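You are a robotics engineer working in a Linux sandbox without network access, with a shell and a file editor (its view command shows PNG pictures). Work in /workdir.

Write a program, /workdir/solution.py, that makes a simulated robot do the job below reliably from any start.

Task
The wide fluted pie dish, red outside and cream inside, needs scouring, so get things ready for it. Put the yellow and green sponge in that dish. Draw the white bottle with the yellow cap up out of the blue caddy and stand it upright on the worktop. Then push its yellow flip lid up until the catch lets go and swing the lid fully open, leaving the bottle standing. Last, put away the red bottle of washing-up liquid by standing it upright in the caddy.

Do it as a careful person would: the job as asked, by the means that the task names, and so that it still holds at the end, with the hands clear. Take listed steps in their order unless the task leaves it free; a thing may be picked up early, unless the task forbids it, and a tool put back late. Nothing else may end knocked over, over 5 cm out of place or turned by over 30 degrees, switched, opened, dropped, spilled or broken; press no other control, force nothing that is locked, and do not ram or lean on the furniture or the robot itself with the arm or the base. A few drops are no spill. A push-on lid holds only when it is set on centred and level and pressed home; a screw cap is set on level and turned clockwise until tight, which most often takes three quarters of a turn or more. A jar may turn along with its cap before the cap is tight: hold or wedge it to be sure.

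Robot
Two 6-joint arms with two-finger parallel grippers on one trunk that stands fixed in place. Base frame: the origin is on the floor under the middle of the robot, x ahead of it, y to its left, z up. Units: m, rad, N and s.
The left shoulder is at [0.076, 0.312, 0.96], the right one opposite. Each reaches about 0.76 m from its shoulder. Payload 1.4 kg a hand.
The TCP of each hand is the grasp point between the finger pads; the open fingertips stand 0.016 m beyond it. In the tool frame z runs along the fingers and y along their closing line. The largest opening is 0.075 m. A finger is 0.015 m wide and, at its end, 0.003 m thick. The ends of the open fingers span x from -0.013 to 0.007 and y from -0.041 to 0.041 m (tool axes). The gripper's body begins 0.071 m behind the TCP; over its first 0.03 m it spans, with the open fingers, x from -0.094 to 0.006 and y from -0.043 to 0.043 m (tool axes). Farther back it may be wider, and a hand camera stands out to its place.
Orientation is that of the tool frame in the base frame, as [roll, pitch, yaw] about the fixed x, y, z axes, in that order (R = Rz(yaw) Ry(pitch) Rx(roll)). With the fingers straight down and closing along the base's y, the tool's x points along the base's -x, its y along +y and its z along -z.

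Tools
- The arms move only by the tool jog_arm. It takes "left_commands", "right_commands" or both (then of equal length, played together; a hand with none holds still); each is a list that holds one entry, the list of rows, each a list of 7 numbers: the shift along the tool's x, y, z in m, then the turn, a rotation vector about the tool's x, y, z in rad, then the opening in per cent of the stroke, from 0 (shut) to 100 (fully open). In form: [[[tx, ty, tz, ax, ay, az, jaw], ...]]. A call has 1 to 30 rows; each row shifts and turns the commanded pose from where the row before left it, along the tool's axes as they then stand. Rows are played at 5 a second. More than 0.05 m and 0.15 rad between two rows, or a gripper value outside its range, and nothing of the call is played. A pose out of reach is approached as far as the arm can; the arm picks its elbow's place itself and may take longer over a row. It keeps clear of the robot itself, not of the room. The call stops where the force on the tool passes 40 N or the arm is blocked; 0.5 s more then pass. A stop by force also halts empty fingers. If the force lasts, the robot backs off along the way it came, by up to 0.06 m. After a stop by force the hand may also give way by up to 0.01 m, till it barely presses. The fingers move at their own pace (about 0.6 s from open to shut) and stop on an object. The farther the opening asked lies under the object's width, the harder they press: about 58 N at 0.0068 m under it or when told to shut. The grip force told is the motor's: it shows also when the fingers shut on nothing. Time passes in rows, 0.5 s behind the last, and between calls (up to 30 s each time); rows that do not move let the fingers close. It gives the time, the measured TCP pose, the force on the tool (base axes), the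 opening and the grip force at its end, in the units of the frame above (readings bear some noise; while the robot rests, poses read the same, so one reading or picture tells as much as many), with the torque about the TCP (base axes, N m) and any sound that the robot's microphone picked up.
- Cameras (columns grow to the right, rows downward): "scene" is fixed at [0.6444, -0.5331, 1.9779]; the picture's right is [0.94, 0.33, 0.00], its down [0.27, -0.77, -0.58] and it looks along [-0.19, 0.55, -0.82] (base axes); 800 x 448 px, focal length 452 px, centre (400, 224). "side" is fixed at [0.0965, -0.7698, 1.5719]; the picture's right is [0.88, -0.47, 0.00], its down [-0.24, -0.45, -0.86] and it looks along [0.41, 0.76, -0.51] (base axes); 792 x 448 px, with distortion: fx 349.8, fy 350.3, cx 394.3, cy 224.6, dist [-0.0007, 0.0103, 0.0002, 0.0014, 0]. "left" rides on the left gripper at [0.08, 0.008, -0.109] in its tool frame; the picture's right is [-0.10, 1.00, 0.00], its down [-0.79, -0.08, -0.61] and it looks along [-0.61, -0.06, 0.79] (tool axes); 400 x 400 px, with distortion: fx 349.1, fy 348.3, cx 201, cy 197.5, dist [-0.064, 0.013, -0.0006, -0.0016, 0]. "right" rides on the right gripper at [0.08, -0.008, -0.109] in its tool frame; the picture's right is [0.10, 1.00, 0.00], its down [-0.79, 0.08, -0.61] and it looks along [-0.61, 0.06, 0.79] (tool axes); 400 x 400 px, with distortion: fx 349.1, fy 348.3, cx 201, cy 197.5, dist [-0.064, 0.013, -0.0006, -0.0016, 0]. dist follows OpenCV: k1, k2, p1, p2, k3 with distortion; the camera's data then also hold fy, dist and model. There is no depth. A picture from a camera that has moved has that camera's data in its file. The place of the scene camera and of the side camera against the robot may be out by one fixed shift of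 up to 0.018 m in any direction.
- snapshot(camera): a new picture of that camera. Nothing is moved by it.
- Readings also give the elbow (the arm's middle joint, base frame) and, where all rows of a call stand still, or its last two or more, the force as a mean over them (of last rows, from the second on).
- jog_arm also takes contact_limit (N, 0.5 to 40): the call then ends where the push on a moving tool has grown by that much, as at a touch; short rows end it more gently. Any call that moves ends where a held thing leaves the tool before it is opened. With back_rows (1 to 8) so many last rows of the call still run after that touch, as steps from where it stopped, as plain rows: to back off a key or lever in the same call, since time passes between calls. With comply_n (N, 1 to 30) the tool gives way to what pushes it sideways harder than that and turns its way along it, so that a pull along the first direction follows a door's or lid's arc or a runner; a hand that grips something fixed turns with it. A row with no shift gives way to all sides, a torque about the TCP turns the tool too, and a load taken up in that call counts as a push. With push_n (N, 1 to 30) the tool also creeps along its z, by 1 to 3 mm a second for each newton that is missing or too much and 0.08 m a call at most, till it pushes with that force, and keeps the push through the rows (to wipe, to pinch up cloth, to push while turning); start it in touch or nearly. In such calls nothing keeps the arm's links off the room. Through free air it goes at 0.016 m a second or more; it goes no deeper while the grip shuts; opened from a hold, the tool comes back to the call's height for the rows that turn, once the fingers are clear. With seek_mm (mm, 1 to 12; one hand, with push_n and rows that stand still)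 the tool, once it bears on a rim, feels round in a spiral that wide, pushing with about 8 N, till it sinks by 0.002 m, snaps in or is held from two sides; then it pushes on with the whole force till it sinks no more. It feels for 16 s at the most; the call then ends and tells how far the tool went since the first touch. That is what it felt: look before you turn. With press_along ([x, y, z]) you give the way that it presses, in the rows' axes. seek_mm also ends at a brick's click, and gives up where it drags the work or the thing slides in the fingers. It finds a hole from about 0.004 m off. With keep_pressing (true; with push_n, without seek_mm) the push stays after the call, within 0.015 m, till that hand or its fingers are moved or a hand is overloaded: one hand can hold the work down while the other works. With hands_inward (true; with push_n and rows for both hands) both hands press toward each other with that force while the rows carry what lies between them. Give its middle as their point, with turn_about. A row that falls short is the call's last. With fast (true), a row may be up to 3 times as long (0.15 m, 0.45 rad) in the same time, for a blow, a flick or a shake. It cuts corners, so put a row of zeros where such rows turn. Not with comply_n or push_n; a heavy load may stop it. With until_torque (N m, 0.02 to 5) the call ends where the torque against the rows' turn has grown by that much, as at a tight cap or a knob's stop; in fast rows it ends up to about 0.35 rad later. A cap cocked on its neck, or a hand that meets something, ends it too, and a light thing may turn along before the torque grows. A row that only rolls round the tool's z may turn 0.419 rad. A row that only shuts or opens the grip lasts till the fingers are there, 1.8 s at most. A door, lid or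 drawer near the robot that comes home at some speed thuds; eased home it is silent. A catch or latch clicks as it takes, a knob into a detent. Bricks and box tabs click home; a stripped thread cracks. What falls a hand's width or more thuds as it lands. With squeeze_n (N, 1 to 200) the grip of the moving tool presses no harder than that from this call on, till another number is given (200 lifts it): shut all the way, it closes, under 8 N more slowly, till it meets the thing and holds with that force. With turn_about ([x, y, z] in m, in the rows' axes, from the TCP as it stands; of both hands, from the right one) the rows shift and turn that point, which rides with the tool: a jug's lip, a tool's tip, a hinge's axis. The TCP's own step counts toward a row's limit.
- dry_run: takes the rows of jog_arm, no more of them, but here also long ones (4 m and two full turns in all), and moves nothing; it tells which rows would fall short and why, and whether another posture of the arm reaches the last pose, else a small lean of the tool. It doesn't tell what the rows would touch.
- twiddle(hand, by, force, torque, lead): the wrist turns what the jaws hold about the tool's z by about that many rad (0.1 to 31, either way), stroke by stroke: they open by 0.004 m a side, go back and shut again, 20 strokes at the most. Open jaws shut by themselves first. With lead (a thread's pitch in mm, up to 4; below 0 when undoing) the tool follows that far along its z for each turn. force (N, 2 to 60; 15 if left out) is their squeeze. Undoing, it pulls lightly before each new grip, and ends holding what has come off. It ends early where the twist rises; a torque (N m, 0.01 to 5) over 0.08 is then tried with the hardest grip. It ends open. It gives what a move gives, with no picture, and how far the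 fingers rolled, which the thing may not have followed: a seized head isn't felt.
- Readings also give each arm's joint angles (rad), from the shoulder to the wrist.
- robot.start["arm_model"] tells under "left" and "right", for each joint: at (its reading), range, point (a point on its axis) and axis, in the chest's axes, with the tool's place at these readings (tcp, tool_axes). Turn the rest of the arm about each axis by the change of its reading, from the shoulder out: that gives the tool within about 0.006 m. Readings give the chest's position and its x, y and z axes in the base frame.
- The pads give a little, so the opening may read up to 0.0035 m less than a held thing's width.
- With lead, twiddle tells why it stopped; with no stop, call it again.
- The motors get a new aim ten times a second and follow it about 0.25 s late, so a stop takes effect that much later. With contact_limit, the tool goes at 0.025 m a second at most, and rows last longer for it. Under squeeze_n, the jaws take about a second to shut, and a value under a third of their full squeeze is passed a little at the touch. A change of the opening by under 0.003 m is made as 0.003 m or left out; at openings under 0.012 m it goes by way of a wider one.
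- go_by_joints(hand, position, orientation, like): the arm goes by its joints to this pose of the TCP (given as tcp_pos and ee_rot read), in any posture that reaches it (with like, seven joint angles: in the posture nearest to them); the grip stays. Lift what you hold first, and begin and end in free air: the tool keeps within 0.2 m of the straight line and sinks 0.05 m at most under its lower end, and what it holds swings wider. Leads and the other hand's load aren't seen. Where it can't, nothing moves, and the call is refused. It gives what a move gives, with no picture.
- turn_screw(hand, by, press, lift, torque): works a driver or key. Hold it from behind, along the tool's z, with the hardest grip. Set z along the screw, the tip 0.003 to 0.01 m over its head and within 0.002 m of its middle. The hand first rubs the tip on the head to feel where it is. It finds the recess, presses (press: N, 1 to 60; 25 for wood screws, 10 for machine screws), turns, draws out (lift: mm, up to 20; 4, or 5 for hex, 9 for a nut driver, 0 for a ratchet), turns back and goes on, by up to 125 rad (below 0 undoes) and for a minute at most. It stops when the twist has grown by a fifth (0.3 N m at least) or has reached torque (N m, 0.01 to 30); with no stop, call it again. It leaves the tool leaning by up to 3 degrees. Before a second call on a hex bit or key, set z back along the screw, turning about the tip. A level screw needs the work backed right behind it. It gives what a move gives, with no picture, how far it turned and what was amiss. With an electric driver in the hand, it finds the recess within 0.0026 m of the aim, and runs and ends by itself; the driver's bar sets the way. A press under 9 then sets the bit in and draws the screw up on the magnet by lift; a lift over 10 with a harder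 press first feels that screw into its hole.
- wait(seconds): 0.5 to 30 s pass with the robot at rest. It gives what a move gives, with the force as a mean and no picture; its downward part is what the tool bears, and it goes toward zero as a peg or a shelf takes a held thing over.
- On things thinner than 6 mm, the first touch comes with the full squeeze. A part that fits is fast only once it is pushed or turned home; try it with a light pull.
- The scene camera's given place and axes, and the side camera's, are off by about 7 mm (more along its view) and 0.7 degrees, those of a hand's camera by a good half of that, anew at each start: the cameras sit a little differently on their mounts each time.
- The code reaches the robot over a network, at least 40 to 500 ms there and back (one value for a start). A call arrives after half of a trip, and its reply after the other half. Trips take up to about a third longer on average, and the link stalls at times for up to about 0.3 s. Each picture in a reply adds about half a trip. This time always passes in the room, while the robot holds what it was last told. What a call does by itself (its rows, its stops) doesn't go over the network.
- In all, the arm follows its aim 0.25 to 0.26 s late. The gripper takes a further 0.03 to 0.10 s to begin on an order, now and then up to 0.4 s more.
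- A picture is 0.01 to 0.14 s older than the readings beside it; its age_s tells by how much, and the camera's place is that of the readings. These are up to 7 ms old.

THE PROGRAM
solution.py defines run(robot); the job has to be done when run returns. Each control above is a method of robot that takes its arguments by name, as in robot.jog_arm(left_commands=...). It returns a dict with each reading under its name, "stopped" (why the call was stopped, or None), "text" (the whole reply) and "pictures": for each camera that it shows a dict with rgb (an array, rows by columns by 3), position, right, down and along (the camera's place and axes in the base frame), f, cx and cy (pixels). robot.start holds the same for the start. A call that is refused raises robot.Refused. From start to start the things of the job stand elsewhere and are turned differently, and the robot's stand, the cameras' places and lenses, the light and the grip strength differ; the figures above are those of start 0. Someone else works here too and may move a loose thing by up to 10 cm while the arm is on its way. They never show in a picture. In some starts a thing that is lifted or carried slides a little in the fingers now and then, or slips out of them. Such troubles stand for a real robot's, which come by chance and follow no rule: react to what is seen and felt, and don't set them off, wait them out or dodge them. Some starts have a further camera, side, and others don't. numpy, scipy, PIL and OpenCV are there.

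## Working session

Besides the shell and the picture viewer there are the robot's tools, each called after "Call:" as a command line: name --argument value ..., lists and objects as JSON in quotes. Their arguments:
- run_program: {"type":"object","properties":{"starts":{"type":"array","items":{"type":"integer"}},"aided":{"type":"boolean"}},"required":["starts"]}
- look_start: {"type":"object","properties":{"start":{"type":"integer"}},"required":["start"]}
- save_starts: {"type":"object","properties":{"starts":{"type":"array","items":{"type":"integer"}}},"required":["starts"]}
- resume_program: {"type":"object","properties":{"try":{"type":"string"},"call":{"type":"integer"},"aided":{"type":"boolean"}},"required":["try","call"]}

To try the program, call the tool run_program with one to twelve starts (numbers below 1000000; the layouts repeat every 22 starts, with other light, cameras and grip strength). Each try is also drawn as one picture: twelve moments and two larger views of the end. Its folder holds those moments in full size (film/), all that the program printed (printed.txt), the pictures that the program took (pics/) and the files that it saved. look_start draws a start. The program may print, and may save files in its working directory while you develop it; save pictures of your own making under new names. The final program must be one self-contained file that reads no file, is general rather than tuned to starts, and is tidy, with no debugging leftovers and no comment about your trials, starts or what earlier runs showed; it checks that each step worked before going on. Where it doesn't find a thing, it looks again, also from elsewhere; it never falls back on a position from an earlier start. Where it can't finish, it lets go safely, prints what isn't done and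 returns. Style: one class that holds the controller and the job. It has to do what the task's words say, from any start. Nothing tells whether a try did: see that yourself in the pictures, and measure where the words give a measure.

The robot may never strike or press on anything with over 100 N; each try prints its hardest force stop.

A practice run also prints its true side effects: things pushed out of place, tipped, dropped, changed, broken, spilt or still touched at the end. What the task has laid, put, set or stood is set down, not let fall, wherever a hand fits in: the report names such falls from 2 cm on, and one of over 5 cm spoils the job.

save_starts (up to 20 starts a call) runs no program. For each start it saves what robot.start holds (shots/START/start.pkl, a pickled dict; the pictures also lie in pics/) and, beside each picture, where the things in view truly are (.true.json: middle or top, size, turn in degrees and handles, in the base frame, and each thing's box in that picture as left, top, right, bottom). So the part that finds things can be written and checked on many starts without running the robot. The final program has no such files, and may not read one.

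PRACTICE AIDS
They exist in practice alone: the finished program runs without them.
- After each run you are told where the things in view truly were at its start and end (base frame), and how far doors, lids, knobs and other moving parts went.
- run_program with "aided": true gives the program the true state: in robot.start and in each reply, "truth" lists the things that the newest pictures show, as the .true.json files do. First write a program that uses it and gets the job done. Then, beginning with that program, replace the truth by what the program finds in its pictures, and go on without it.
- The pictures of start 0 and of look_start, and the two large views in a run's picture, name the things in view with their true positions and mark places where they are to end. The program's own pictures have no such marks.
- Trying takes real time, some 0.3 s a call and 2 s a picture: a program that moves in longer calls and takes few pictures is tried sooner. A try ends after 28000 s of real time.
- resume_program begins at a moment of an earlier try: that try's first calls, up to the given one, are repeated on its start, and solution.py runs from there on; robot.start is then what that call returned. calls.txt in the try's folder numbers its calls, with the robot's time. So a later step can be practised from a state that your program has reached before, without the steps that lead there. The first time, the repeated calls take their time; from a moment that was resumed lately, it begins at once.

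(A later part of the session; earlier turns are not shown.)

```bash
cd /workdir; grep -v "^      TRUE" runs/018_start1/printed.txt | cut -c1-190 | sed -n 1,200p
```

```text
  calib left True (-2,-3,7,-0,-1,1)
  calib right True (3,2,-4,-1,-0,2)
[1] 2.6 L get_ready>line p=(271,302,1002) hp=-2,80 e=(1,0,2) 0.6d aim=(-1,1,4) w=0.0 gap=75.1
[2] 5.4 L get_ready>swing p=(277,298,1181) hp=0,29 e=(-3,-2,1) 0.6d aim=(1,1,6) w=0.0 gap=75.1
[3] 7.8 R get_ready>line p=(269,-298,1002) hp=-1,80 e=(-1,0,2) 0.4d aim=(1,1,4) w=0.0 gap=75.1
[4] 10.6 R get_ready>swing p=(279,-301,1183) hp=0,30 e=(-1,-1,3) 0.4d aim=(-0,1,3) w=0.0 gap=75.1
[5] survey  unsure [] w(0.556,0.214,0.923,-90)(15,16) r(0.434,-0.171,0.923,-99)(13,17) c(0.611,0.309,0.923,-90)(11,21) d(0.670,-0.141,0.923,-90)(17,24) s(0.421,-0.011,0.923,-48)(9,19)
[6] 17.2 R register>travel>swing p=(341,-202,1194) hp=19,45 e=(1,1,-2) 0.5d aim=(0,0,1) w=0.0 gap=75.1
[7] sight R red bottle (0.421,-0.185,0.936,-102) lean [2.6 0.2] sup 0.64 offset (-12,-14,13) vs true (0,3,13) -3
[8] 20.8 R register>park>travel>swing p=(278,-300,1179) hp=-0,30 e=(-2,0,-1) 0.5d aim=(-0,0,-3) w=0.0 gap=75.1
[9] survey  unsure [] w(0.554,0.216,0.927,-90)(13,18) r(0.433,-0.171,0.923,-101)(12,17) c(0.611,0.309,0.923,-90)(11,21) d(0.670,-0.142,0.923,-90)(17,23) s(0.421,-0.011,0.923,-48)(9,19)
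Next: put the sponge in the dish
  plan (('sponge', 'right', 'dish'),) [-2.024  1.141  0.297  0.013  0.017 -0.007  0.409  0.019  0.598] margin 14 cost 3.22
[10] 26.7 R pick_up>close_in>travel>swing p=(355,-2,1043) hp=-15,61 e=(-0,0,-1) 0.2d aim=(1,1,0) w=0.0 gap=75.1
[11] sight R sponge (0.441,-0.034,0.913,-48) lean [7.7 2.7] sup 0.79 offset (20,-23,-10) vs true (29,-4,-10) -1
Trouble: the sponge is not where it was expected
[12] 28.7 R jaws (0.075,) gap=75.1 force=0.0 e=(-0,0,-1)
[13] 33.3 R recover>let_go>park>travel>swing p=(277,-298,1181) hp=0,29 e=(-3,2,1) 0.6d aim=(-1,-2,-4) w=0.0 gap=75.1
[14] 34.5 L jaws (0.075,) gap=75.1 force=0.0 e=(-2,-1,4)
[15] survey  unsure [] w(0.554,0.216,0.927,-90)(13,18) r(0.433,-0.171,0.923,-101)(12,17) c(0.611,0.309,0.923,-90)(11,21) d(0.670,-0.142,0.923,-90)(17,23) s(0.421,-0.010,0.923,-48)(9,20)
Next: put the sponge in the dish
  plan (('sponge', 'right', 'dish'),) [-1.781  1.153  0.249  0.017  0.022 -0.     0.44   0.021  0.566] margin 12 cost 3.30
[16] 40.9 R pick_up>close_in>travel>swing p=(384,-3,1024) hp=-18,62 e=(-3,4,1) 0.6d aim=(1,1,-1) w=0.0 gap=75.1
[17] sight R sponge (0.431,-0.034,0.923,-52) lean [1.  0.1] sup 0.65 offset (9,-23,0) vs true (19,-4,0) -4
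[18] 43.3 R pick_up>close_in>line p=(406,-20,986) hp=-24,62 e=(5,-8,-2) 1.1d aim=(1,-0,-5) w=0.0 gap=75.1
[19] sight R sponge (0.429,-0.039,0.927,-51) lean [ 2.5 -0.2] sup 0.54 offset (8,-28,4) vs true (17,-9,4) -4
[20] 45.3 R pick_up>close_in>line p=(414,-24,954) hp=-19,63 e=(-5,1,2) 1.5d aim=(4,-2,-3) w=0.0 gap=75.1
[21] 48.5 R jaws (0, 10) gap=45.7 force=5.8 e=(-1,-0,0)
[22] 50.7 R pick_up>line p=(418,-24,978) hp=-19,62 e=(-0,1,1) 0.3d aim=(1,1,-1) w=0.0 gap=42.7
[23] 52.1 R pick_up>line p=(419,-24,997) hp=-19,62 e=(1,1,-0) 0.2d aim=(0,0,-1) w=0.0 gap=42.7
[24] survey [] unsure ['sponge'] w(0.554,0.216,0.927,-90)(13,18) r(0.433,-0.171,0.923,-101)(12,17) c(0.611,0.309,0.923,-90)(11,21) d(0.670,-0.142,0.923,-90)(17,23) s(0.426,-0.006,0.973,-51)(
  replan (('sponge', 'right', 'dish'),) [ 0.844  1.515 -0.01   0.003  0.02  -0.004  0.43   0.019  0.55 ] margin 13 cost 2.41
[25] 60.2 R set_down>travel>swing p=(636,-210,1039) hp=34,41 e=(-0,2,4) 1.0d aim=(-0,2,-6) w=0.0 gap=43.7
[26] survey [] unsure ['sponge'] w(0.554,0.216,0.927,-90)(13,18) r(0.433,-0.171,0.923,-101)(12,17) c(0.611,0.309,0.923,-90)(11,21) d(0.670,-0.142,0.923,-90)(17,23) s(0.649,-0.169,1.024,-51)(
[27] 61.9 R set_down>settle p=(637,-216,1036) hp=33,41 e=(0,-3,1) 0.5d aim=(1,-4,-5) w=0.0 gap=43.7
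[28] 63.5 R set_down>line p=(641,-210,1001) hp=34,42 e=(-1,-1,-10) 1.1d aim=(1,2,9) w=0.0 gap=43.7
[29] 65.3 R set_down>line p=(649,-205,978) hp=33,42 e=(-1,-1,1) 0.2d aim=(1,2,-10) w=0.0 gap=43.7
[30] 67.3 R set_down>line p=(658,-202,961) hp=33,40 e=(5,0,11) 1.8d aim=(-6,1,-19) w=0.0 gap=43.9
[31] 68.8 R set_down>line p=(655,-203,967) hp=33,40 e=(2,-0,6) 1.2d aim=(-2,1,-11) w=0.0 gap=43.9
[32] 70.1 R jaws (0.075,) gap=74.9 force=0.0 e=(2,-0,6)
[33] 72.5 R set_down>let_go>line p=(598,-242,1015) hp=34,42 e=(1,-2,-6) 0.5d aim=(-4,-0,4) w=0.0 gap=74.9
[34] 77.5 R set_down>let_go>park>travel>swing p=(279,-299,1179) hp=-0,29 e=(-1,1,-1) 0.7d aim=(-2,-1,-1) w=0.0 gap=74.9
[35] survey  unsure [] w(0.553,0.216,0.927,-90)(12,18) r(0.433,-0.171,0.923,-101)(12,17) c(0.611,0.309,0.923,-90)(11,21) d(0.670,-0.142,0.923,-90)(17,23) s(0.657,-0.169,0.950,34)(-0,37)
Next: stand the white bottle on the worktop
  plan (('white bottle', 'left', 'worktop'),) [-0.301  0.262  0.     0.     0.44   0.033  0.     0.     0.133] margin 26 cost 0.45
[36] 83.0 L pick_up>close_in>travel>swing p=(454,227,1141) hp=-18,16 e=(0,-2,-6) 0.9d aim=(1,-2,-3) w=0.0 gap=75.1
[37] sight L white bottle (0.540,0.195,0.934,-91) lean [ 2.1 -0.1] sup 1.00 offset (-14,-21,7) vs true (-1,-3,7) -1
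[38] 85.5 L pick_up>close_in>line p=(498,208,1139) hp=-17,15 e=(-0,1,-2) 0.2d aim=(3,-1,4) w=0.0 gap=75.1
[39] sight L white bottle (0.540,0.196,0.934,-92) lean [ 2.  -0.1] sup 0.93 offset (-13,-20,7) vs true (-1,-2,7) -2
[40] 88.0 L pick_up>close_in>line p=(541,196,1131) hp=-17,15 e=(0,0,2) 0.2d aim=(3,-2,2) w=0.0 gap=75.1
[41] 89.4 L jaws (0, 200) gap=39.2 force=56.3 e=(1,-0,3)
[42] 91.4 L pick_up>line p=(540,194,1155) hp=-17,15 e=(-1,-2,1) 0.3d aim=(6,-2,69) w=0.0 gap=39.2
[43] 94.2 L pick_up>line p=(540,196,1281) hp=-17,15 e=(-0,-1,2) 0.6d aim=(-3,2,63) w=6.6 gap=39.2
[44] survey [] unsure ['white bottle'] w(0.555,0.216,1.079,-92)(14,19) r(0.433,-0.171,0.923,-101)(12,17) c(0.611,0.309,0.923,-90)(11,21) d(0.670,-0.142,0.923,-90)(17,23) s(0.657,-0.169,0.931
  replan (('white bottle', 'left', 'worktop'),) [0.376 0.028 0.    0.    0.44  0.033 0.    0.    0.142] margin 31 cost 0.35
[45] 101.7 L set_down>travel>swing p=(427,11,1169) hp=9,15 e=(-0,-1,-2) 0.0d aim=(4,5,36) w=6.4 gap=39.2
[46] survey [] unsure ['white bottle'] w(0.440,0.031,0.966,-92)(11,15) r(0.433,-0.171,0.923,-101)(12,17) c(0.611,0.309,0.923,-90)(11,21) d(0.670,-0.142,0.923,-90)(17,23) s(0.657,-0.169,0.931
[47] 103.8 L set_down>line p=(428,12,1152) hp=9,15 e=(1,-0,-3) 0.5d aim=(1,7,48) w=6.4 gap=39.2
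[48] 105.2 L set_down>line p=(428,12,1136) hp=9,15 e=(1,-1,3) 0.6d aim=(2,7,42) w=6.4 gap=39.2
[49] 107.0 L set_down>line p=(427,16,1133) hp=8,13 e=(0,3,23) 3.2d aim=(3,0,6) w=6.4 gap=39.2
[50] 108.8 L set_down>line p=(430,12,1133) hp=9,15 e=(3,-0,-0) 1.5d aim=(-0,-1,0) w=6.4 gap=39.2
[51] 110.6 L jaws (0.075,) gap=75.1 force=0.0 e=(3,-0,-0)
[52] 113.0 L set_down>let_go>line p=(343,-0,1157) hp=9,15 e=(2,0,0) 0.5d aim=(-1,-1,1) w=0.0 gap=75.1
[53] 117.0 L set_down>let_go>park>travel>swing p=(279,300,1183) hp=-0,29 e=(-1,0,3) 1.0d aim=(-3,0,-3) w=0.0 gap=75.1
[54] survey  unsure [] w(0.442,0.032,0.923,-66)(11,16) r(0.433,-0.171,0.923,-100)(12,17) c(0.611,0.309,0.923,-90)(11,21) d(0.670,-0.143,0.923,-90)(17,22) s(0.669,-0.185,0.931,32)(12,21)
Next: open the flip lid
  lid choice [0.13  0.04  0.234] margin 30
[55] 122.0 L open_lid>close_in>travel>swing p=(377,133,1065) hp=-66,2 e=(1,0,-0) 0.3d aim=(-1,-1,-3) w=0.0 gap=75.1
[56] sight L white bottle (0.427,0.018,0.925,-66) lean [ 0.5 -3.3] sup 0.58 offset (-16,-14,2) vs true (-4,2,2) -1
[57] 124.4 L open_lid>close_in>line p=(394,94,1057) hp=-65,2 e=(1,1,-1) 0.5d aim=(2,-2,4) w=0.0 gap=75.1
[58] sight L white bottle (0.427,0.017,0.927,-67) lean [ 0.6 -3. ] sup 0.67 offset (-16,-15,4) vs true (-4,1,4) -2
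[59] 127.4 L open_lid>close_in>line p=(423,25,1057) hp=-67,2 e=(-0,0,-0) 0.2d aim=(3,-2,3) w=0.0 gap=75.1
[60] 129.0 L jaws (0, 200) gap=45.2 force=56.4 e=(1,0,0)
[61] 130.6 R jaws (0,) gap=0.0 force=39.0 e=(-2,-0,-3)
[62] 134.9 R open_lid>travel>swing p=(360,-38,1137) hp=37,0 e=(1,0,-0) 0.5d aim=(-1,1,-4) w=0.0 gap=0.0
[63] sight R white bottle (0.420,0.015,0.948,-67) lean [5.2 0.1] sup 0.79 offset (-23,-17,25) vs true (-11,-1,25) -2
[64] 136.9 R open_lid>line p=(360,-13,1154) hp=37,0 e=(1,-0,-3) 0.4d aim=(1,1,1) w=0.0 gap=0.0
[65] lid 0 true -0.0
[66] 138.7 R open_lid>pop_lid>line p=(375,-8,1146) hp=37,0 e=(-0,-1,-1) 0.3d aim=(2,1,6) w=0.0 gap=0.0
[67] sight R white bottle (0.421,0.014,0.945,-66) lean [5.3 1.1] sup 1.00 offset (-21,-18,22) vs true (-10,-2,22) -1
[68] 141.2 R open_lid>pop_lid>line p=(390,-4,1144) hp=37,-0 e=(0,-1,-0) 0.3d aim=(4,1,5) w=0.0 gap=0.0
[69] 142.6 R open_lid>pop_lid p=(392,-3,1148) hp=37,-0 e=(1,-1,-1) 0.4d aim=(2,-1,22) w=0.0 gap=0.0
[70] 143.9 R open_lid>pop_lid p=(392,-4,1150) hp=38,-0 e=(1,-1,1) 0.3d aim=(-3,-4,49) w=0.0 gap=0.0
[71] 145.3 R open_lid>pop_lid p=(392,-2,1151) hp=38,-0 e=(0,0,2) 0.4d aim=(-7,-6,65) w=0.0 gap=0.0
  !!stopped 72 stopped in row 4 (right hand): the arm was blocked; the commanded pose is now the measured one
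[72] 147.2 R open_lid>pop_lid p=(392,-3,1141) hp=38,2 e=(-0,-0,0) 0.0d aim=(0,0,0) w=0.0 gap=0.0
Trouble: the right arm stopped: stopped in row 4 (right hand): the arm was blocked; the commanded pose is now the measured one
[73] 149.0 R jaws (0.075,) gap=75.1 force=0.0 e=(1,-0,3)
[74] 151.4 R recover>let_go>line p=(321,-60,1152) hp=38,-1 e=(1,-2,9) 2.8d aim=(-2,-1,-12) w=0.0 gap=75.1
[75] 155.8 R recover>let_go>park>travel>swing p=(274,-300,1168) hp=1,31 e=(-6,0,-12) 1.8d aim=(1,-1,3) w=0.0 gap=75.1
[76] 157.2 L jaws (0.075,) gap=75.1 force=0.0 e=(2,1,0)
[77] 159.4 L recover>let_go>line p=(386,110,1058) hp=-66,2 e=(-2,3,-2) 1.0d aim=(-1,-0,1) w=0.0 gap=75.1
[78] 163.8 L recover>let_go>park>travel>swing p=(280,303,1179) hp=1,31 e=(0,3,-1) 1.4d aim=(1,-1,1) w=0.0 gap=75.1
[79] survey  unsure [] w(0.450,0.022,0.923,-66)(19,6) r(0.433,-0.171,0.923,-100)(12,17) c(0.611,0.309,0.923,-90)(11,21) d(0.670,-0.142,0.923,-90)(17,23) s(0.669,-0.184,0.931,34)(12,22)
Next: open the flip lid
  lid choice [0.13  0.04  0.218] margin 26
[80] 168.8 L open_lid>close_in>travel>swing p=(377,130,1063) hp=-65,2 e=(-2,1,1) 0.3d aim=(0,-3,-0) w=0.0 gap=75.1
[81] sight L white bottle (0.439,-0.014,0.965,-65) lean [-1.4  0.9] sup 0.59 offset (-12,-36,42) vs true (8,-30,42) -1
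Trouble: the white bottle is not where it was expected
[82] 170.7 R jaws (0.075,) gap=75.1 force=0.1 e=(-6,-0,-11)
[83] 171.9 L jaws (0.075,) gap=75.1 force=0.0 e=(-2,1,1)
[84] 174.3 L recover>let_go>line p=(339,213,1067) hp=-65,3 e=(-3,3,1) 0.9d aim=(3,-1,6) w=0.0 gap=75.1
[85] 178.5 L recover>let_go>park>travel>swing p=(286,301,1187) hp=1,29 e=(6,1,7) 1.5d aim=(1,0,2) w=0.0 gap=75.1
[86] survey  unsure [] w(0.451,0.022,0.923,-65)(20,6) r(0.433,-0.171,0.923,-100)(12,17) c(0.611,0.309,0.923,-90)(11,21) d(0.670,-0.142,0.923,-90)(17,23) s(0.669,-0.184,0.931,35)(12,22)
Next: open the flip lid
  lid choice [0.13  0.045 0.216] margin 27
[87] 183.3 L open_lid>close_in>travel>swing p=(381,113,1090) hp=-64,4 e=(-1,6,-4) 2.8d aim=(0,-3,-3) w=0.0 gap=75.1
[88] sight L white bottle (0.441,-0.011,0.965,-63) lean [-0.6  1.4] sup 0.53 offset (-10,-33,42) vs true (10,-27,42) 1
[89] 185.6 L open_lid>close_in>line p=(401,65,1091) hp=-63,3 e=(-2,3,-7) 0.9d aim=(3,-4,6) w=0.0 gap=75.1
[90] sight L white bottle (0.434,0.007,0.953,-61) lean [0.1 0.1] sup 0.58 offset (-17,-15,30) vs true (3,-9,30) 3
[91] 187.6 L open_lid>close_in>line p=(390,78,1084) hp=-61,3 e=(-3,-2,-2) 1.2d aim=(1,-0,4) w=0.0 gap=75.1
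[92] sight L white bottle (0.440,0.005,0.961,-51) lean [1.4 0.6] sup 0.60 offset (-11,-17,38) vs true (9,-11,38) 13
[93] 189.5 L open_lid>close_in>line p=(389,70,1099) hp=-51,1 e=(2,0,4) 1.2d aim=(-1,-2,2) w=0.0 gap=75.1
[94] sight L white bottle (0.426,0.022,0.942,-56) lean [ 3.2 -0.4] sup 0.46 offset (-24,0,19) vs true (-5,6,19) 8
[95] 192.6 L open_lid>close_in>line p=(421,31,1070) hp=-56,3 e=(-1,2,-3) 0.9d aim=(2,-6,5) w=0.0 gap=75.1
[96] 193.9 L jaws (0, 200) gap=45.9 force=56.3 e=(-1,2,-3)
[97] 195.6 R jaws (0,) gap=0.0 force=39.3 e=(-7,-1,-11)
[98] 202.0 R open_lid>travel>swing p=(342,-47,1159) hp=46,-2 e=(3,-2,4) 1.6d aim=(2,0,-12) w=0.0 gap=0.0
[99] sight R white bottle (0.429,0.016,0.965,-56) lean [2.9 1.2] sup 0.78 offset (-21,-6,42) vs true (-3,0,42) 9
[100] 204.2 R open_lid>line p=(377,-25,1188) hp=46,-3 e=(1,-3,13) 3.2d aim=(2,4,-9) w=0.0 gap=0.0
[101] lid 0 true 39.7
[102] 206.0 R open_lid>pop_lid>line p=(388,-12,1166) hp=47,-0 e=(-2,1,2) 0.4d aim=(0,4,-7) w=0.0 gap=0.0
[103] 207.0 R open_lid>pop_lid>settle p=(392,-14,1164) hp=46,0 e=(2,-1,-0) 0.5d aim=(2,2,-7) w=0.0 gap=0.0
[104] sight R white bottle (0.431,0.019,0.967,-55) lean [ 1.8 -0.7] sup 0.60 offset (-20,-3,44) vs true (-1,3,44) 10
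[105] 209.3 R open_lid>pop_lid>line p=(404,-2,1165) hp=47,0 e=(0,1,-1) 0.4d aim=(1,4,-7) w=0.0 gap=0.0
[106] 210.8 R open_lid>pop_lid p=(402,-3,1194) hp=47,-4 e=(-3,-1,24) 4.2d aim=(-2,2,-1) w=0.0 gap=0.0
[107] 212.3 R open_lid>pop_lid>line p=(375,-29,1202) hp=47,-5 e=(-3,-0,8) 1.3d aim=(-1,0,-11) w=0.0 gap=0.0
[108] 213.7 R open_lid>line p=(379,-20,1180) hp=47,-1 e=(1,1,4) 0.9d aim=(1,2,-10) w=0.0 gap=0.0
[109] lid 0 true 50.7
[110] 215.4 R open_lid>pop_lid>line p=(391,-11,1165) hp=46,0 e=(-0,-0,-1) 0.4d aim=(2,3,-6) w=0.0 gap=0.0
[111] sight R white bottle (0.431,0.020,0.969,-56) lean [1.7 0.8] sup 0.59 offset (-20,-2,46) vs true (-1,4,46) 9
[112] 217.6 R open_lid>pop_lid>line p=(404,-1,1167) hp=46,0 e=(1,0,-1) 0.2d aim=(2,3,-7) w=0.0 gap=0.0
[113] 219.0 R open_lid>pop_lid p=(401,-2,1191) hp=47,-3 e=(-3,-1,18) 3.4d aim=(-2,1,2) w=0.0 gap=0.0
[114] 220.4 R open_lid>pop_lid>line p=(375,-27,1194) hp=47,-4 e=(-2,0,4) 1.1d aim=(-2,-0,-10) w=0.0 gap=0.0
[115] 221.8 R open_lid>line p=(378,-18,1178) hp=47,-0 e=(0,1,-1) 0.2d aim=(1,2,-8) w=0.0 gap=0.0
[116] lid 0 true 51.5
[117] 223.6 R open_lid>pop_lid>line p=(391,-9,1168) hp=47,0 e=(-1,0,-0) 0.3d aim=(2,2,-5) w=0.0 gap=0.0
[118] sight R white bottle (0.431,0.020,0.968,-56) lean [1.5 2.1] sup 0.63 offset (-20,-2,45) vs true (-1,4,45) 9
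[119] 225.6 R open_lid>pop_lid>line p=(403,-0,1169) hp=46,-0 e=(0,1,1) 0.4d aim=(3,2,-8) w=0.0 gap=0.0
[120] 227.0 R open_lid>pop_lid p=(404,0,1185) hp=46,-2 e=(0,1,13) 2.4d aim=(0,1,-2) w=0.0 gap=0.0
[121] 228.4 R open_lid>pop_lid p=(402,-1,1200) hp=46,-5 e=(-1,-1,27) 5.4d aim=(-0,1,-3) w=0.0 gap=0.0
[122] 229.8 R open_lid>pop_lid>line p=(375,-26,1203) hp=47,-6 e=(-3,0,3) 0.7d aim=(-0,-0,-10) w=0.0 gap=0.0
[123] 231.2 R open_lid>line p=(377,-19,1179) hp=46,-0 e=(-0,-1,1) 0.2d aim=(2,3,-10) w=0.0 gap=0.0
[124] lid 0 true 55.1
[125] 233.0 R open_lid>pop_lid>line p=(391,-9,1168) hp=47,-0 e=(-1,0,1) 0.4d aim=(1,3,-6) w=0.0 gap=0.0
[126] sight R white bottle (0.431,0.020,0.968,-56) lean [1.5 0.6] sup 0.52 offset (-20,-2,45) vs true (-1,4,45) 9
[127] 235.2 R open_lid>pop_lid>line p=(406,-0,1166) hp=46,0 e=(2,1,-1) 0.3d aim=(1,2,-6) w=0.0 gap=0.0
[128] 236.6 R open_lid>pop_lid p=(402,-1,1190) hp=46,-3 e=(-2,-1,18) 2.9d aim=(-2,1,2) w=0.0 gap=0.0
[129] 238.0 R open_lid>pop_lid>line p=(374,-27,1192) hp=46,-3 e=(-4,-0,2) 0.5d aim=(0,0,-10) w=0.0 gap=0.0
[130] 239.2 R open_lid>line p=(378,-19,1176) hp=46,0 e=(0,-1,-2) 0.2d aim=(2,3,-8) w=0.0 gap=0.0
[131] lid 10 true 55.0
[132] 241.0 R open_lid>pop_lid>line p=(391,-9,1168) hp=46,-0 e=(-1,-0,1) 0.3d aim=(3,3,-6) w=0.0 gap=0.0
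[133] sight R white bottle (0.432,0.020,0.964,-56) lean [1.6 2. ] sup 0.52 offset (-19,-2,41) vs true (-0,4,41) 9
[134] 243.1 R open_lid>pop_lid>line p=(406,-1,1164) hp=46,0 e=(2,1,1) 0.5d aim=(2,2,-7) w=0.0 gap=0.0
[135] 244.5 R open_lid>pop_lid p=(404,-2,1187) hp=46,-3 e=(-1,-1,20) 3.0d aim=(-2,1,1) w=0.0 gap=0.0
[136] 245.9 R open_lid>pop_lid>line p=(378,-27,1190) hp=46,-3 e=(-2,0,2) 0.3d aim=(-1,-0,-10) w=0.0 gap=0.0
[137] 247.3 R open_lid>line p=(378,-18,1172) hp=47,0 e=(0,1,-2) 0.3d aim=(1,1,-16) w=0.0 gap=0.0
[138] lid 10 true 55.0
[139] 249.1 R open_lid>pop_lid>line p=(393,-9,1164) hp=46,0 e=(1,1,1) 0.1d aim=(2,2,-6) w=0.0 gap=0.0
[140] sight R white bottle (0.432,0.019,0.964,-56) lean [1.6 1.1] sup 0.58 offset (-19,-3,41) vs true (-0,3,41) 9
[141] 251.4 R open_lid>pop_lid>line p=(405,-2,1165) hp=47,0 e=(1,0,2) 0.2d aim=(2,2,-8) w=0.0 gap=0.0
[142] 252.8 R open_lid>pop_lid p=(406,-1,1178) hp=47,-1 e=(2,1,10) 1.5d aim=(-0,1,-1) w=0.0 gap=0.0
[143] 254.2 R open_lid>pop_lid p=(401,-5,1201) hp=47,-6 e=(-4,-3,33) 5.8d aim=(-1,1,-0) w=0.0 gap=0.0
[144] 255.6 R open_lid>pop_lid>line p=(374,-31,1204) hp=47,-6 e=(-2,-1,3) 0.4d aim=(-0,1,-10) w=0.0 gap=0.0
[145] 257.2 R open_lid>line p=(347,-41,1188) hp=47,-1 e=(-2,-2,4) 0.6d aim=(-0,1,-12) w=0.0 gap=0.0
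[146] 262.4 R open_lid>park>travel>swing p=(274,-302,1170) hp=1,31 e=(-6,-2,-10) 1.5d aim=(-0,0,3) w=0.0 gap=0.0
[147] 264.0 R jaws (0.075,) gap=75.1 force=0.0 e=(-7,-3,-10)
[148] 265.4 L jaws (0.075,) gap=74.9 force=0.2 e=(-1,1,-3)
[149] 267.7 L open_lid>let_go>line p=(370,103,1081) hp=-56,2 e=(-1,-0,5) 0.7d aim=(0,-1,-1) w=0.0 gap=74.9
[150] 271.3 L open_lid>let_go>park>travel>swing p=(282,301,1183) hp=0,30 e=(2,1,3) 0.4d aim=(1,-1,2) w=0.0 gap=74.9
[151] survey  unsure [] w(0.440,0.038,0.923,-56)(8,22) r(0.433,-0.171,0.923,-100)(12,17) c(0.611,0.309,0.923,-90)(11,21) d(0.670,-0.143,0.923,-90)(17,22) s(0.669,-0.185,0.931,34)(12,21)
Next: open the flip lid
  lid choice [0.13  0.023 0.224] margin 33
[152] 276.4 L open_lid>close_in>travel>swing p=(340,150,1072) hp=-56,2 e=(-0,2,-4) 0.6d aim=(1,-4,2) w=0.0 gap=74.9
[153] sight L white bottle (0.428,0.016,0.944,-56) lean [-1.   0.1] sup 0.41 offset (-11,-22,21) vs true (-4,0,21) 9
[154] 278.8 L open_lid>close_in>line p=(380,84,1071) hp=-56,2 e=(-2,-1,-5) 0.7d aim=(2,-4,5) w=0.0 gap=74.9
[155] sight L white bottle (0.430,0.019,0.943,-53) lean [ 0.  -0.8] sup 0.53 offset (-10,-19,20) vs true (-2,3,20) 12
[156] 282.0 L open_lid>close_in>line p=(423,25,1070) hp=-54,1 e=(-2,-1,-3) 0.9d aim=(2,-4,6) w=0.0 gap=74.9
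[157] 283.4 L jaws (0, 200) gap=46.6 force=55.5 e=(-1,-1,-3)
[158] 285.0 R jaws (0,) gap=0.0 force=39.1 e=(-7,-2,-9)
[159] 291.0 R open_lid>travel>swing p=(336,-17,1170) hp=51,-0 e=(-5,10,2) 0.8d aim=(3,0,-13) w=0.0 gap=0.0
[160] sight R white bottle (0.423,0.015,0.943,-54) lean [3.1 2.8] sup 0.53 offset (-17,-23,20) vs true (-10,0,20) 8
[161] 293.0 R open_lid>line p=(369,-19,1158) hp=49,-1 e=(-2,6,5) 1.0d aim=(2,1,-6) w=0.0 gap=0.0
[162] lid 40 true 56.2
[163] sight R white bottle (0.423,0.014,0.944,-59) lean [3.8 1.8] sup 0.56 offset (-17,-24,21) vs true (-10,-1,21) 3
[164] 296.3 R open_lid>swing_lid>line p=(393,-10,1167) hp=43,11 e=(2,-2,2) 0.7d aim=(1,2,-10) w=0.0 gap=0.0
[165] 300.8 R open_lid>swing_lid p=(450,27,1168) hp=43,25 e=(-1,-2,6) 0.5d aim=(1,2,-21) w=0.0 gap=0.0
[166] 302.8 R open_lid>swing_lid>line p=(416,8,1207) hp=44,25 e=(-3,-2,1) 0.2d aim=(-2,1,-3) w=0.0 gap=0.0
[167] 305.0 R open_lid>swing_lid>line p=(376,-13,1182) hp=44,0 e=(0,3,-2) 0.4d aim=(-2,0,-8) w=0.0 gap=0.0
[168] 306.4 R open_lid>line p=(367,-19,1151) hp=44,1 e=(-0,3,-3) 0.6d aim=(-1,-2,-7) w=0.0 gap=0.0
[169] lid 150 true 149.4
[170] 308.2 R open_lid>line p=(337,-39,1162) hp=44,-0 e=(-1,1,-2) 0.2d aim=(-1,-1,-10) w=0.0 gap=0.0
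[171] 312.6 R open_lid>park>travel>swing p=(275,-300,1174) hp=0,31 e=(-5,-0,-6) 1.3d aim=(-1,-2,2) w=0.0 gap=0.0
[172] 314.2 R jaws (0.075,) gap=75.1 force=0.0 e=(-5,-2,-6)
[173] 315.6 L jaws (0.075,) gap=74.5 force=0.2 e=(-1,-1,-3)
[174] 318.0 L open_lid>let_go>line p=(371,97,1080) hp=-53,1 e=(0,-0,5) 1.0d aim=(-0,-1,-1) w=0.0 gap=74.5
[175] 321.8 L open_lid>let_go>park>travel>swing p=(282,300,1183) hp=-0,30 e=(2,-1,3) 0.4d aim=(1,-1,1) w=0.0 gap=74.5
[176] survey  unsure [] w(0.438,0.038,0.923,-59)(6,23) r(0.433,-0.171,0.923,-100)(12,17) c(0.611,0.309,0.923,-90)(11,21) d(0.670,-0.143,0.923,-90)(17,22) s(0.669,-0.185,0.931,35)(12,21)
Next: stand the red bottle in the caddy
  plan (('red bottle', 'left', 'caddy'),) [-0.492  0.179  0.     0.    -0.099 -0.063  0.007  0.    -0.103] margin 33 cost 0.32
```

View /workdir/runs/018_start1/film.png

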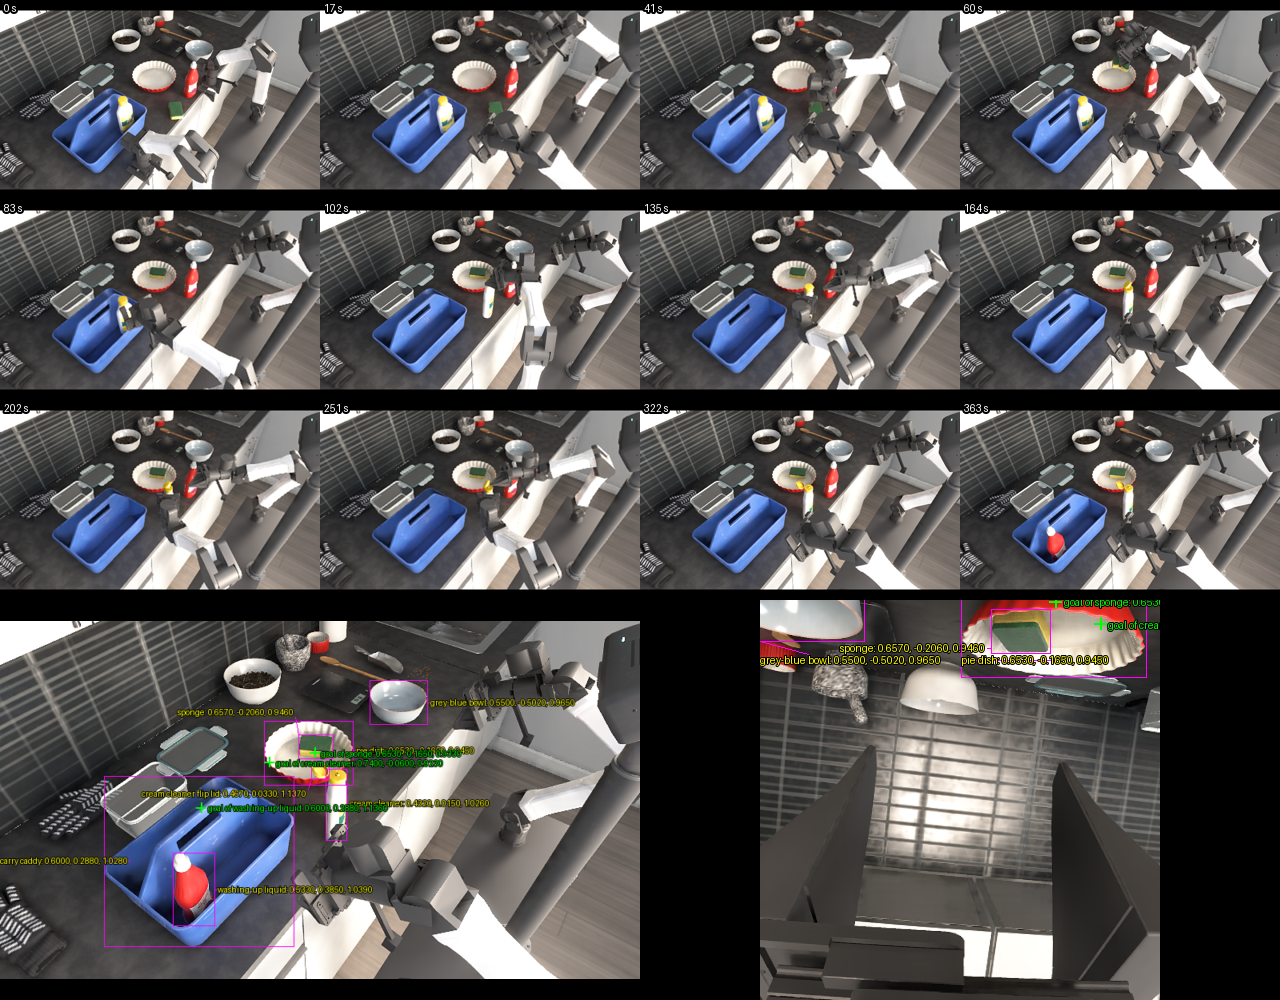

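```bash
cd /workdir && wc -l src/*.py dev.py tools/*.py && cat src/a_geom.py src/b_shapes.py
```

```text
   105 src/a_geom.py
    99 src/b_shapes.py
   212 src/c_vision.py
    96 src/d_arm.py
    53 src/e_room.py
    44 src/f_grips.py
   166 src/z1_motion.py
   131 src/z2_look.py
    93 src/z3_plan.py
   209 src/z4_steps.py
    86 dev.py
     4 tools/build.py
    13 tools/cam.py
    23 tools/dims.py
     3 tools/ed.py
    34 tools/feas.py
    41 tools/he.py
    34 tools/kin.py
    10 tools/lay.py
    23 tools/m2.py
    10 tools/mock.py
    12 tools/mock2.py
    48 tools/mock3.py
    17 tools/mont.py
    19 tools/p1.py
     8 tools/p2.py
    13 tools/pics.py
    29 tools/reach.py
    25 tools/replay.py
    14 tools/s1.py
    15 tools/s2.py
    14 tools/sag.py
    12 tools/sights.py
    12 tools/summ.py
    18 tools/t1.py
    25 tools/t2.py
    25 tools/t3.py
    12 tools/t4.py
    33 tools/t5.py
    16 tools/t6.py
    14 tools/t7.py
    20 tools/t8.py
     9 tools/top.py
  1899 total
"""Gets things ready for scouring the pie dish.

The sponge goes into the dish, the white bottle comes out of the caddy and has its flip lid opened, and the red bottle
goes into the caddy. Things are found by fitting their silhouettes to the pictures: roughly with the fixed cameras,
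then closely with the camera of the hand that is to take them. Units are m, rad and N.
"""
from types import SimpleNamespace

import cv2
import numpy as np
from scipy.spatial.transform import Rotation

UP = np.array([0.0, 0.0, 1.0])
DEG = np.pi / 180
TOP = 0.923             # height of the worktop
EDGE = 0.36             # x of the worktop's front edge


# ---------------------------------------------------------------- geometry

def unit(vector):
    return vector / np.linalg.norm(vector, axis=-1, keepdims=True)


def turn(vector):
    """Rotation matrix (or a stack of them) of a rotation vector."""
    return Rotation.from_rotvec(vector).as_matrix()


def turn_between(a, b):
    """Rotation vector, in a's own axes, that leads from pose a to pose b."""
    return Rotation.from_matrix(a[:3, :3].T @ b[:3, :3]).as_rotvec()


def level(heading):
    """Horizontal unit vector with this heading."""
    return np.stack([np.cos(heading), np.sin(heading), np.zeros_like(heading)], -1)


def wrap(angle, period=2 * np.pi):
    return (angle + period / 2) % period - period / 2


def mesh(*axes):
    """Every combination of the given values, one to a row."""
    return np.stack(np.meshgrid(*axes, indexing='ij'), -1).reshape(-1, len(axes))


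def frame(position, axes):
    """Pose (or stack of poses) as a 4 x 4 matrix."""
    position = np.asarray(position, float)
    pose = np.zeros(np.broadcast_shapes(position.shape[:-1], axes.shape[:-2]) + (4, 4))
    pose[..., :3, :3], pose[..., :3, 3], pose[..., 3, 3] = axes, position, 1
    return pose


def frame_of(state):
    """Pose of a thing from its state: [x, y, z of its foot, yaw, lean about x, lean about y]."""
    return frame(state[..., :3], turn(state[..., [4, 5, 3]] * [1, 1, 0]) @ turn(state[..., 3:4] * UP))


def state_of(pose):
    """State of a thing that stands upright at this pose."""
    yaw = np.arctan2(pose[..., 1, :1], pose[..., 0, :1])
    return np.concatenate([pose[..., :3, 3], yaw, 0 * yaw, 0 * yaw], -1)


def carried(pose, points):
    """Points given in a pose's frame, in the base frame."""
    return points @ np.swapaxes(pose[..., :3, :3], -1, -2) + pose[..., None, :3, 3]


def placed(state, points):
    return carried(frame_of(state), points)


def shifted(pose, shift):
    return frame(pose[..., :3, 3] + shift, pose[..., :3, :3])


def distance(a, b):
    """How far two states or points lie apart on the worktop."""
    return np.linalg.norm((a - b)[..., :2], axis=-1)


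def straight(start, end, count):
    """Evenly spaced poses on the way from one pose to another, without the first."""
    part = np.arange(1, count + 1)[:, None] / count
    return frame(start[:3, 3] + part * (end - start)[:3, 3], start[:3, :3] @ turn(part * turn_between(start, end)))


def minimise(cost, bounds, random, rounds=10, size=150):
    """Parameters within the bounds that make the cost least, by differential evolution."""
    low, high = np.array(bounds, float).T
    trials = np.vstack([(low + high) / 2, random.uniform(low, high, (5 * size, len(low)))])
    costs = cost(trials)
    for done in range(rounds):
        keep = np.argsort(costs)[:20]
        base, plus, minus = trials[keep][random.integers(20, size=(3, size))]
        noise = random.normal(size=base.shape) * (high - low) * 0.06 * (1 - done / rounds)
        new = np.clip(base + (0.6 * (plus - minus) + noise) * (random.random(base.shape) < 0.7), low, high)
        trials, costs = np.vstack([trials[keep], new]), np.r_[costs[keep], cost(new)]
    return trials[costs.argmin()], costs.min()


# ---------------------------------------------------------------- the things

def ring(a, b, z, power=2.0, count=32):
    """Points of a level superellipse with half-axes a and b."""
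    angle = np.linspace(0, 2 * np.pi, count, endpoint=False)
    circle = level(angle)
    return np.sign(circle) * abs(circle) ** (2 / power) * [a, b, 0] + z * UP


def rounded(a, b, radius, z):
    """Points of a level rectangle with half-sides a and b and rounded corners."""
    points = ring(radius, radius, z, count=24) @ turn(UP * np.pi / 24)
    return points + np.sign(points) * [a - radius, b - radius, 0]


def piece(colour_name, *rings):
    """A convex piece of one colour."""
    return colour_name, np.vstack(rings)


SPONGE = [piece('sponge', rounded(0.048, 0.0325, 0.004, 0.0), rounded(0.048, 0.0325, 0.004, 0.032))]
DISH = [piece('pale', ring(0.124, 0.124, 0.045))]
CADDY = [piece('blue', rounded(0.165, 0.115, 0.025, 0.0), rounded(0.18, 0.13, 0.035, 0.115)),
         piece('blue', mesh([-0.065, 0.065], [-0.004, 0.004], [0.115, 0.21]))]
WHITE_BODY = [piece('pale', ring(0.018, 0.018, 0.184), ring(0.0172, 0.0172, 0.191)),
              piece('pale', ring(0.027, 0.019, 0.17, 2.2), ring(0.018, 0.018, 0.184)),
              piece('pale', ring(0.04, 0.023, 0.135, 2.4), ring(0.039, 0.023, 0.148, 2.4),
                    ring(0.0355, 0.0222, 0.157, 2.3), ring(0.027, 0.019, 0.17, 2.2)),
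              piece('pale', ring(0.04, 0.023, 0.0, 2.4), ring(0.04, 0.023, 0.135, 2.4))]
RED_BOTTLE = [piece('red', ring(0.039, 0.025, 0.1, 2.4), ring(0.039, 0.025, 0.128, 2.4),
                    ring(0.0355, 0.0235, 0.14, 2.4), ring(0.0255, 0.019, 0.16, 2.2)),
              piece('red', ring(0.0255, 0.019, 0.16, 2.2), ring(0.016, 0.014, 0.18)),
              piece('red', ring(0.016, 0.014, 0.18), ring(0.012, 0.012, 0.196)),
              piece('pale', ring(0.015, 0.015, 0.196), ring(0.015, 0.015, 0.211)),
              piece('pale', ring(0.009, 0.009, 0.211), ring(0.009, 0.009, 0.223), ring(0.007, 0.007, 0.225)),
              piece('red', ring(0.034, 0.023, 0.07, 2.4), ring(0.039, 0.025, 0.1, 2.4)),
              piece('red', ring(0.036, 0.022, 0.0, 2.4), ring(0.039, 0.025, 0.006, 2.4),
                    ring(0.039, 0.025, 0.04, 2.4), ring(0.034, 0.023, 0.07, 2.4))]

HINGE = np.array([0.0, 0.02, 0.207])        # the white bottle's y leads from the lid's tab to its hinge


def on_lid(angle, points):
    """Where points of the shut flip lid come to lie when it is open by this angle."""
    return (points - HINGE) @ turn([-angle, 0, 0]).T + HINGE


def lid_arc(angle):
    """Point under the lid at which a fingertip swings it at this angle, and the pitch of the fingers there."""
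    radius = np.interp(angle, [10 * DEG, 60 * DEG], [0.033, 0.027])
    return on_lid(angle, HINGE + [0, -radius, 0.003]), np.interp(angle, [10 * DEG, 120 * DEG], [10 * DEG, 25 * DEG])


def white_bottle(angle):
    """The white bottle with its lid open by this angle."""
    lid = np.vstack([ring(0.0195, 0.0195, 0.205), ring(0.0195, 0.0195, 0.2135), ring(0.018, 0.018, 0.2148)])
    return [piece('yellow', ring(0.0195, 0.0195, 0.191), ring(0.0195, 0.0195, 0.205)),
            piece('yellow', on_lid(angle, lid))] + WHITE_BODY


# shape, band, yaws: its silhouette, the width of the strip along it that is searched, and the yaws to try
# blocks: what it takes up, as [half length, half width, corner radius, height, wall or 0 if solid]
# height, spot, width, squeeze: where it is gripped, with which spot of the tool, how wide it is there and how hard
# grips: bounds of the hand's pitch and tilt on it, and of how far off its middle it may be taken
# weight, middle, hull: its weight, the height at which that acts, and points on its outside
THINGS = {
    'white bottle': SimpleNamespace(
        shape=white_bottle(0), band=0.005, yaws=np.array([0]),
        blocks=[[0.04, 0.023, 0.018, 0.16, 0], [0.028, 0.022, 0.021, 0.215, 0]],
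        height=0.203, spot=(-0.007, 0, -0.002), grips=[(-5 * DEG, 15 * DEG), (0, 0), (0, 0)], width=0.039, squeeze=200,
        weight=6.5, middle=0.095, hull=np.vstack([ring(0.04, 0.023, z, 2.4, 8) for z in (0, 0.07, 0.14)])),
    'red bottle': SimpleNamespace(
        shape=RED_BOTTLE, band=0.005, yaws=np.arange(0, 180, 30),
        blocks=[[0.039, 0.025, 0.02, 0.15, 0], [0.025, 0.019, 0.018, 0.175, 0], [0.015, 0.015, 0.015, 0.226, 0]],
        height=0.203, spot=(-0.007, 0, -0.002), grips=[(-8 * DEG, 15 * DEG), (0, 0), (0, 0)], width=0.03, squeeze=200,
        weight=5.0, middle=0.085, hull=np.vstack([ring(0.039, 0.025, z, 2.4, 8) for z in (0, 0.065, 0.13)])),
    'caddy': SimpleNamespace(
        shape=CADDY, band=0.012, yaws=np.array([0, -15, 15]), height=0.115,
        blocks=[[0.176, 0.126, 0.03, 0.118, 0.01], [0.17, 0.005, 0.002, 0.14, 0], [0.125, 0.005, 0.002, 0.18, 0],
                [0.085, 0.005, 0.002, 0.212, 0]]),
    'dish': SimpleNamespace(
        shape=DISH, band=0.008, yaws=np.array([0]), height=0.045, blocks=[[0.118, 0.118, 0.118, 0.046, 0.018]]),
    'sponge': SimpleNamespace(
        shape=SPONGE, band=0.007, yaws=np.arange(0, 180, 20), blocks=[[0.048, 0.033, 0.004, 0.032, 0]],
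        height=0.02, spot=(0, 0, 0), grips=[(35 * DEG, 110 * DEG), (-18 * DEG, 18 * DEG), (-0.025, 0.025)], width=0.042, squeeze=10,
        weight=0.0, middle=0.016, hull=mesh([-0.048, 0, 0.048], [-0.032, 0.032], [0.0]))}

# Where things are set down: the floor's height, how high a thing has to be lifted to get in or out, and the bounds of
# its place (x and y in the site's frame), of how far it may lean, and of how far short of that place it may hover.
SITES = {
    'worktop': SimpleNamespace(floor=0.0, lift=0.045, bounds=[(EDGE + 0.08, 0.6), (-0.5, 0.3), (0, 0), (0, 0)]),
    'dish': SimpleNamespace(floor=0.008, lift=0.07, bounds=[(-0.035, 0.035), (-0.035, 0.035), (0, 30 * DEG), (0, 0.07)]),
    'caddy': SimpleNamespace(floor=0.004, lift=0.15, bounds=[(-0.12, 0.12), (-0.066, -0.06), (0, 10 * DEG), (0, 0)])}
HEADINGS = (-120 * DEG, 120 * DEG)

# Bounds of the left hand's height and pitch on the white bottle, and of the right hand's slant to the lid.
LID_CHOICES = [(0.11, 0.13), (0, 14 * DEG), (0, 22 * DEG)]
```

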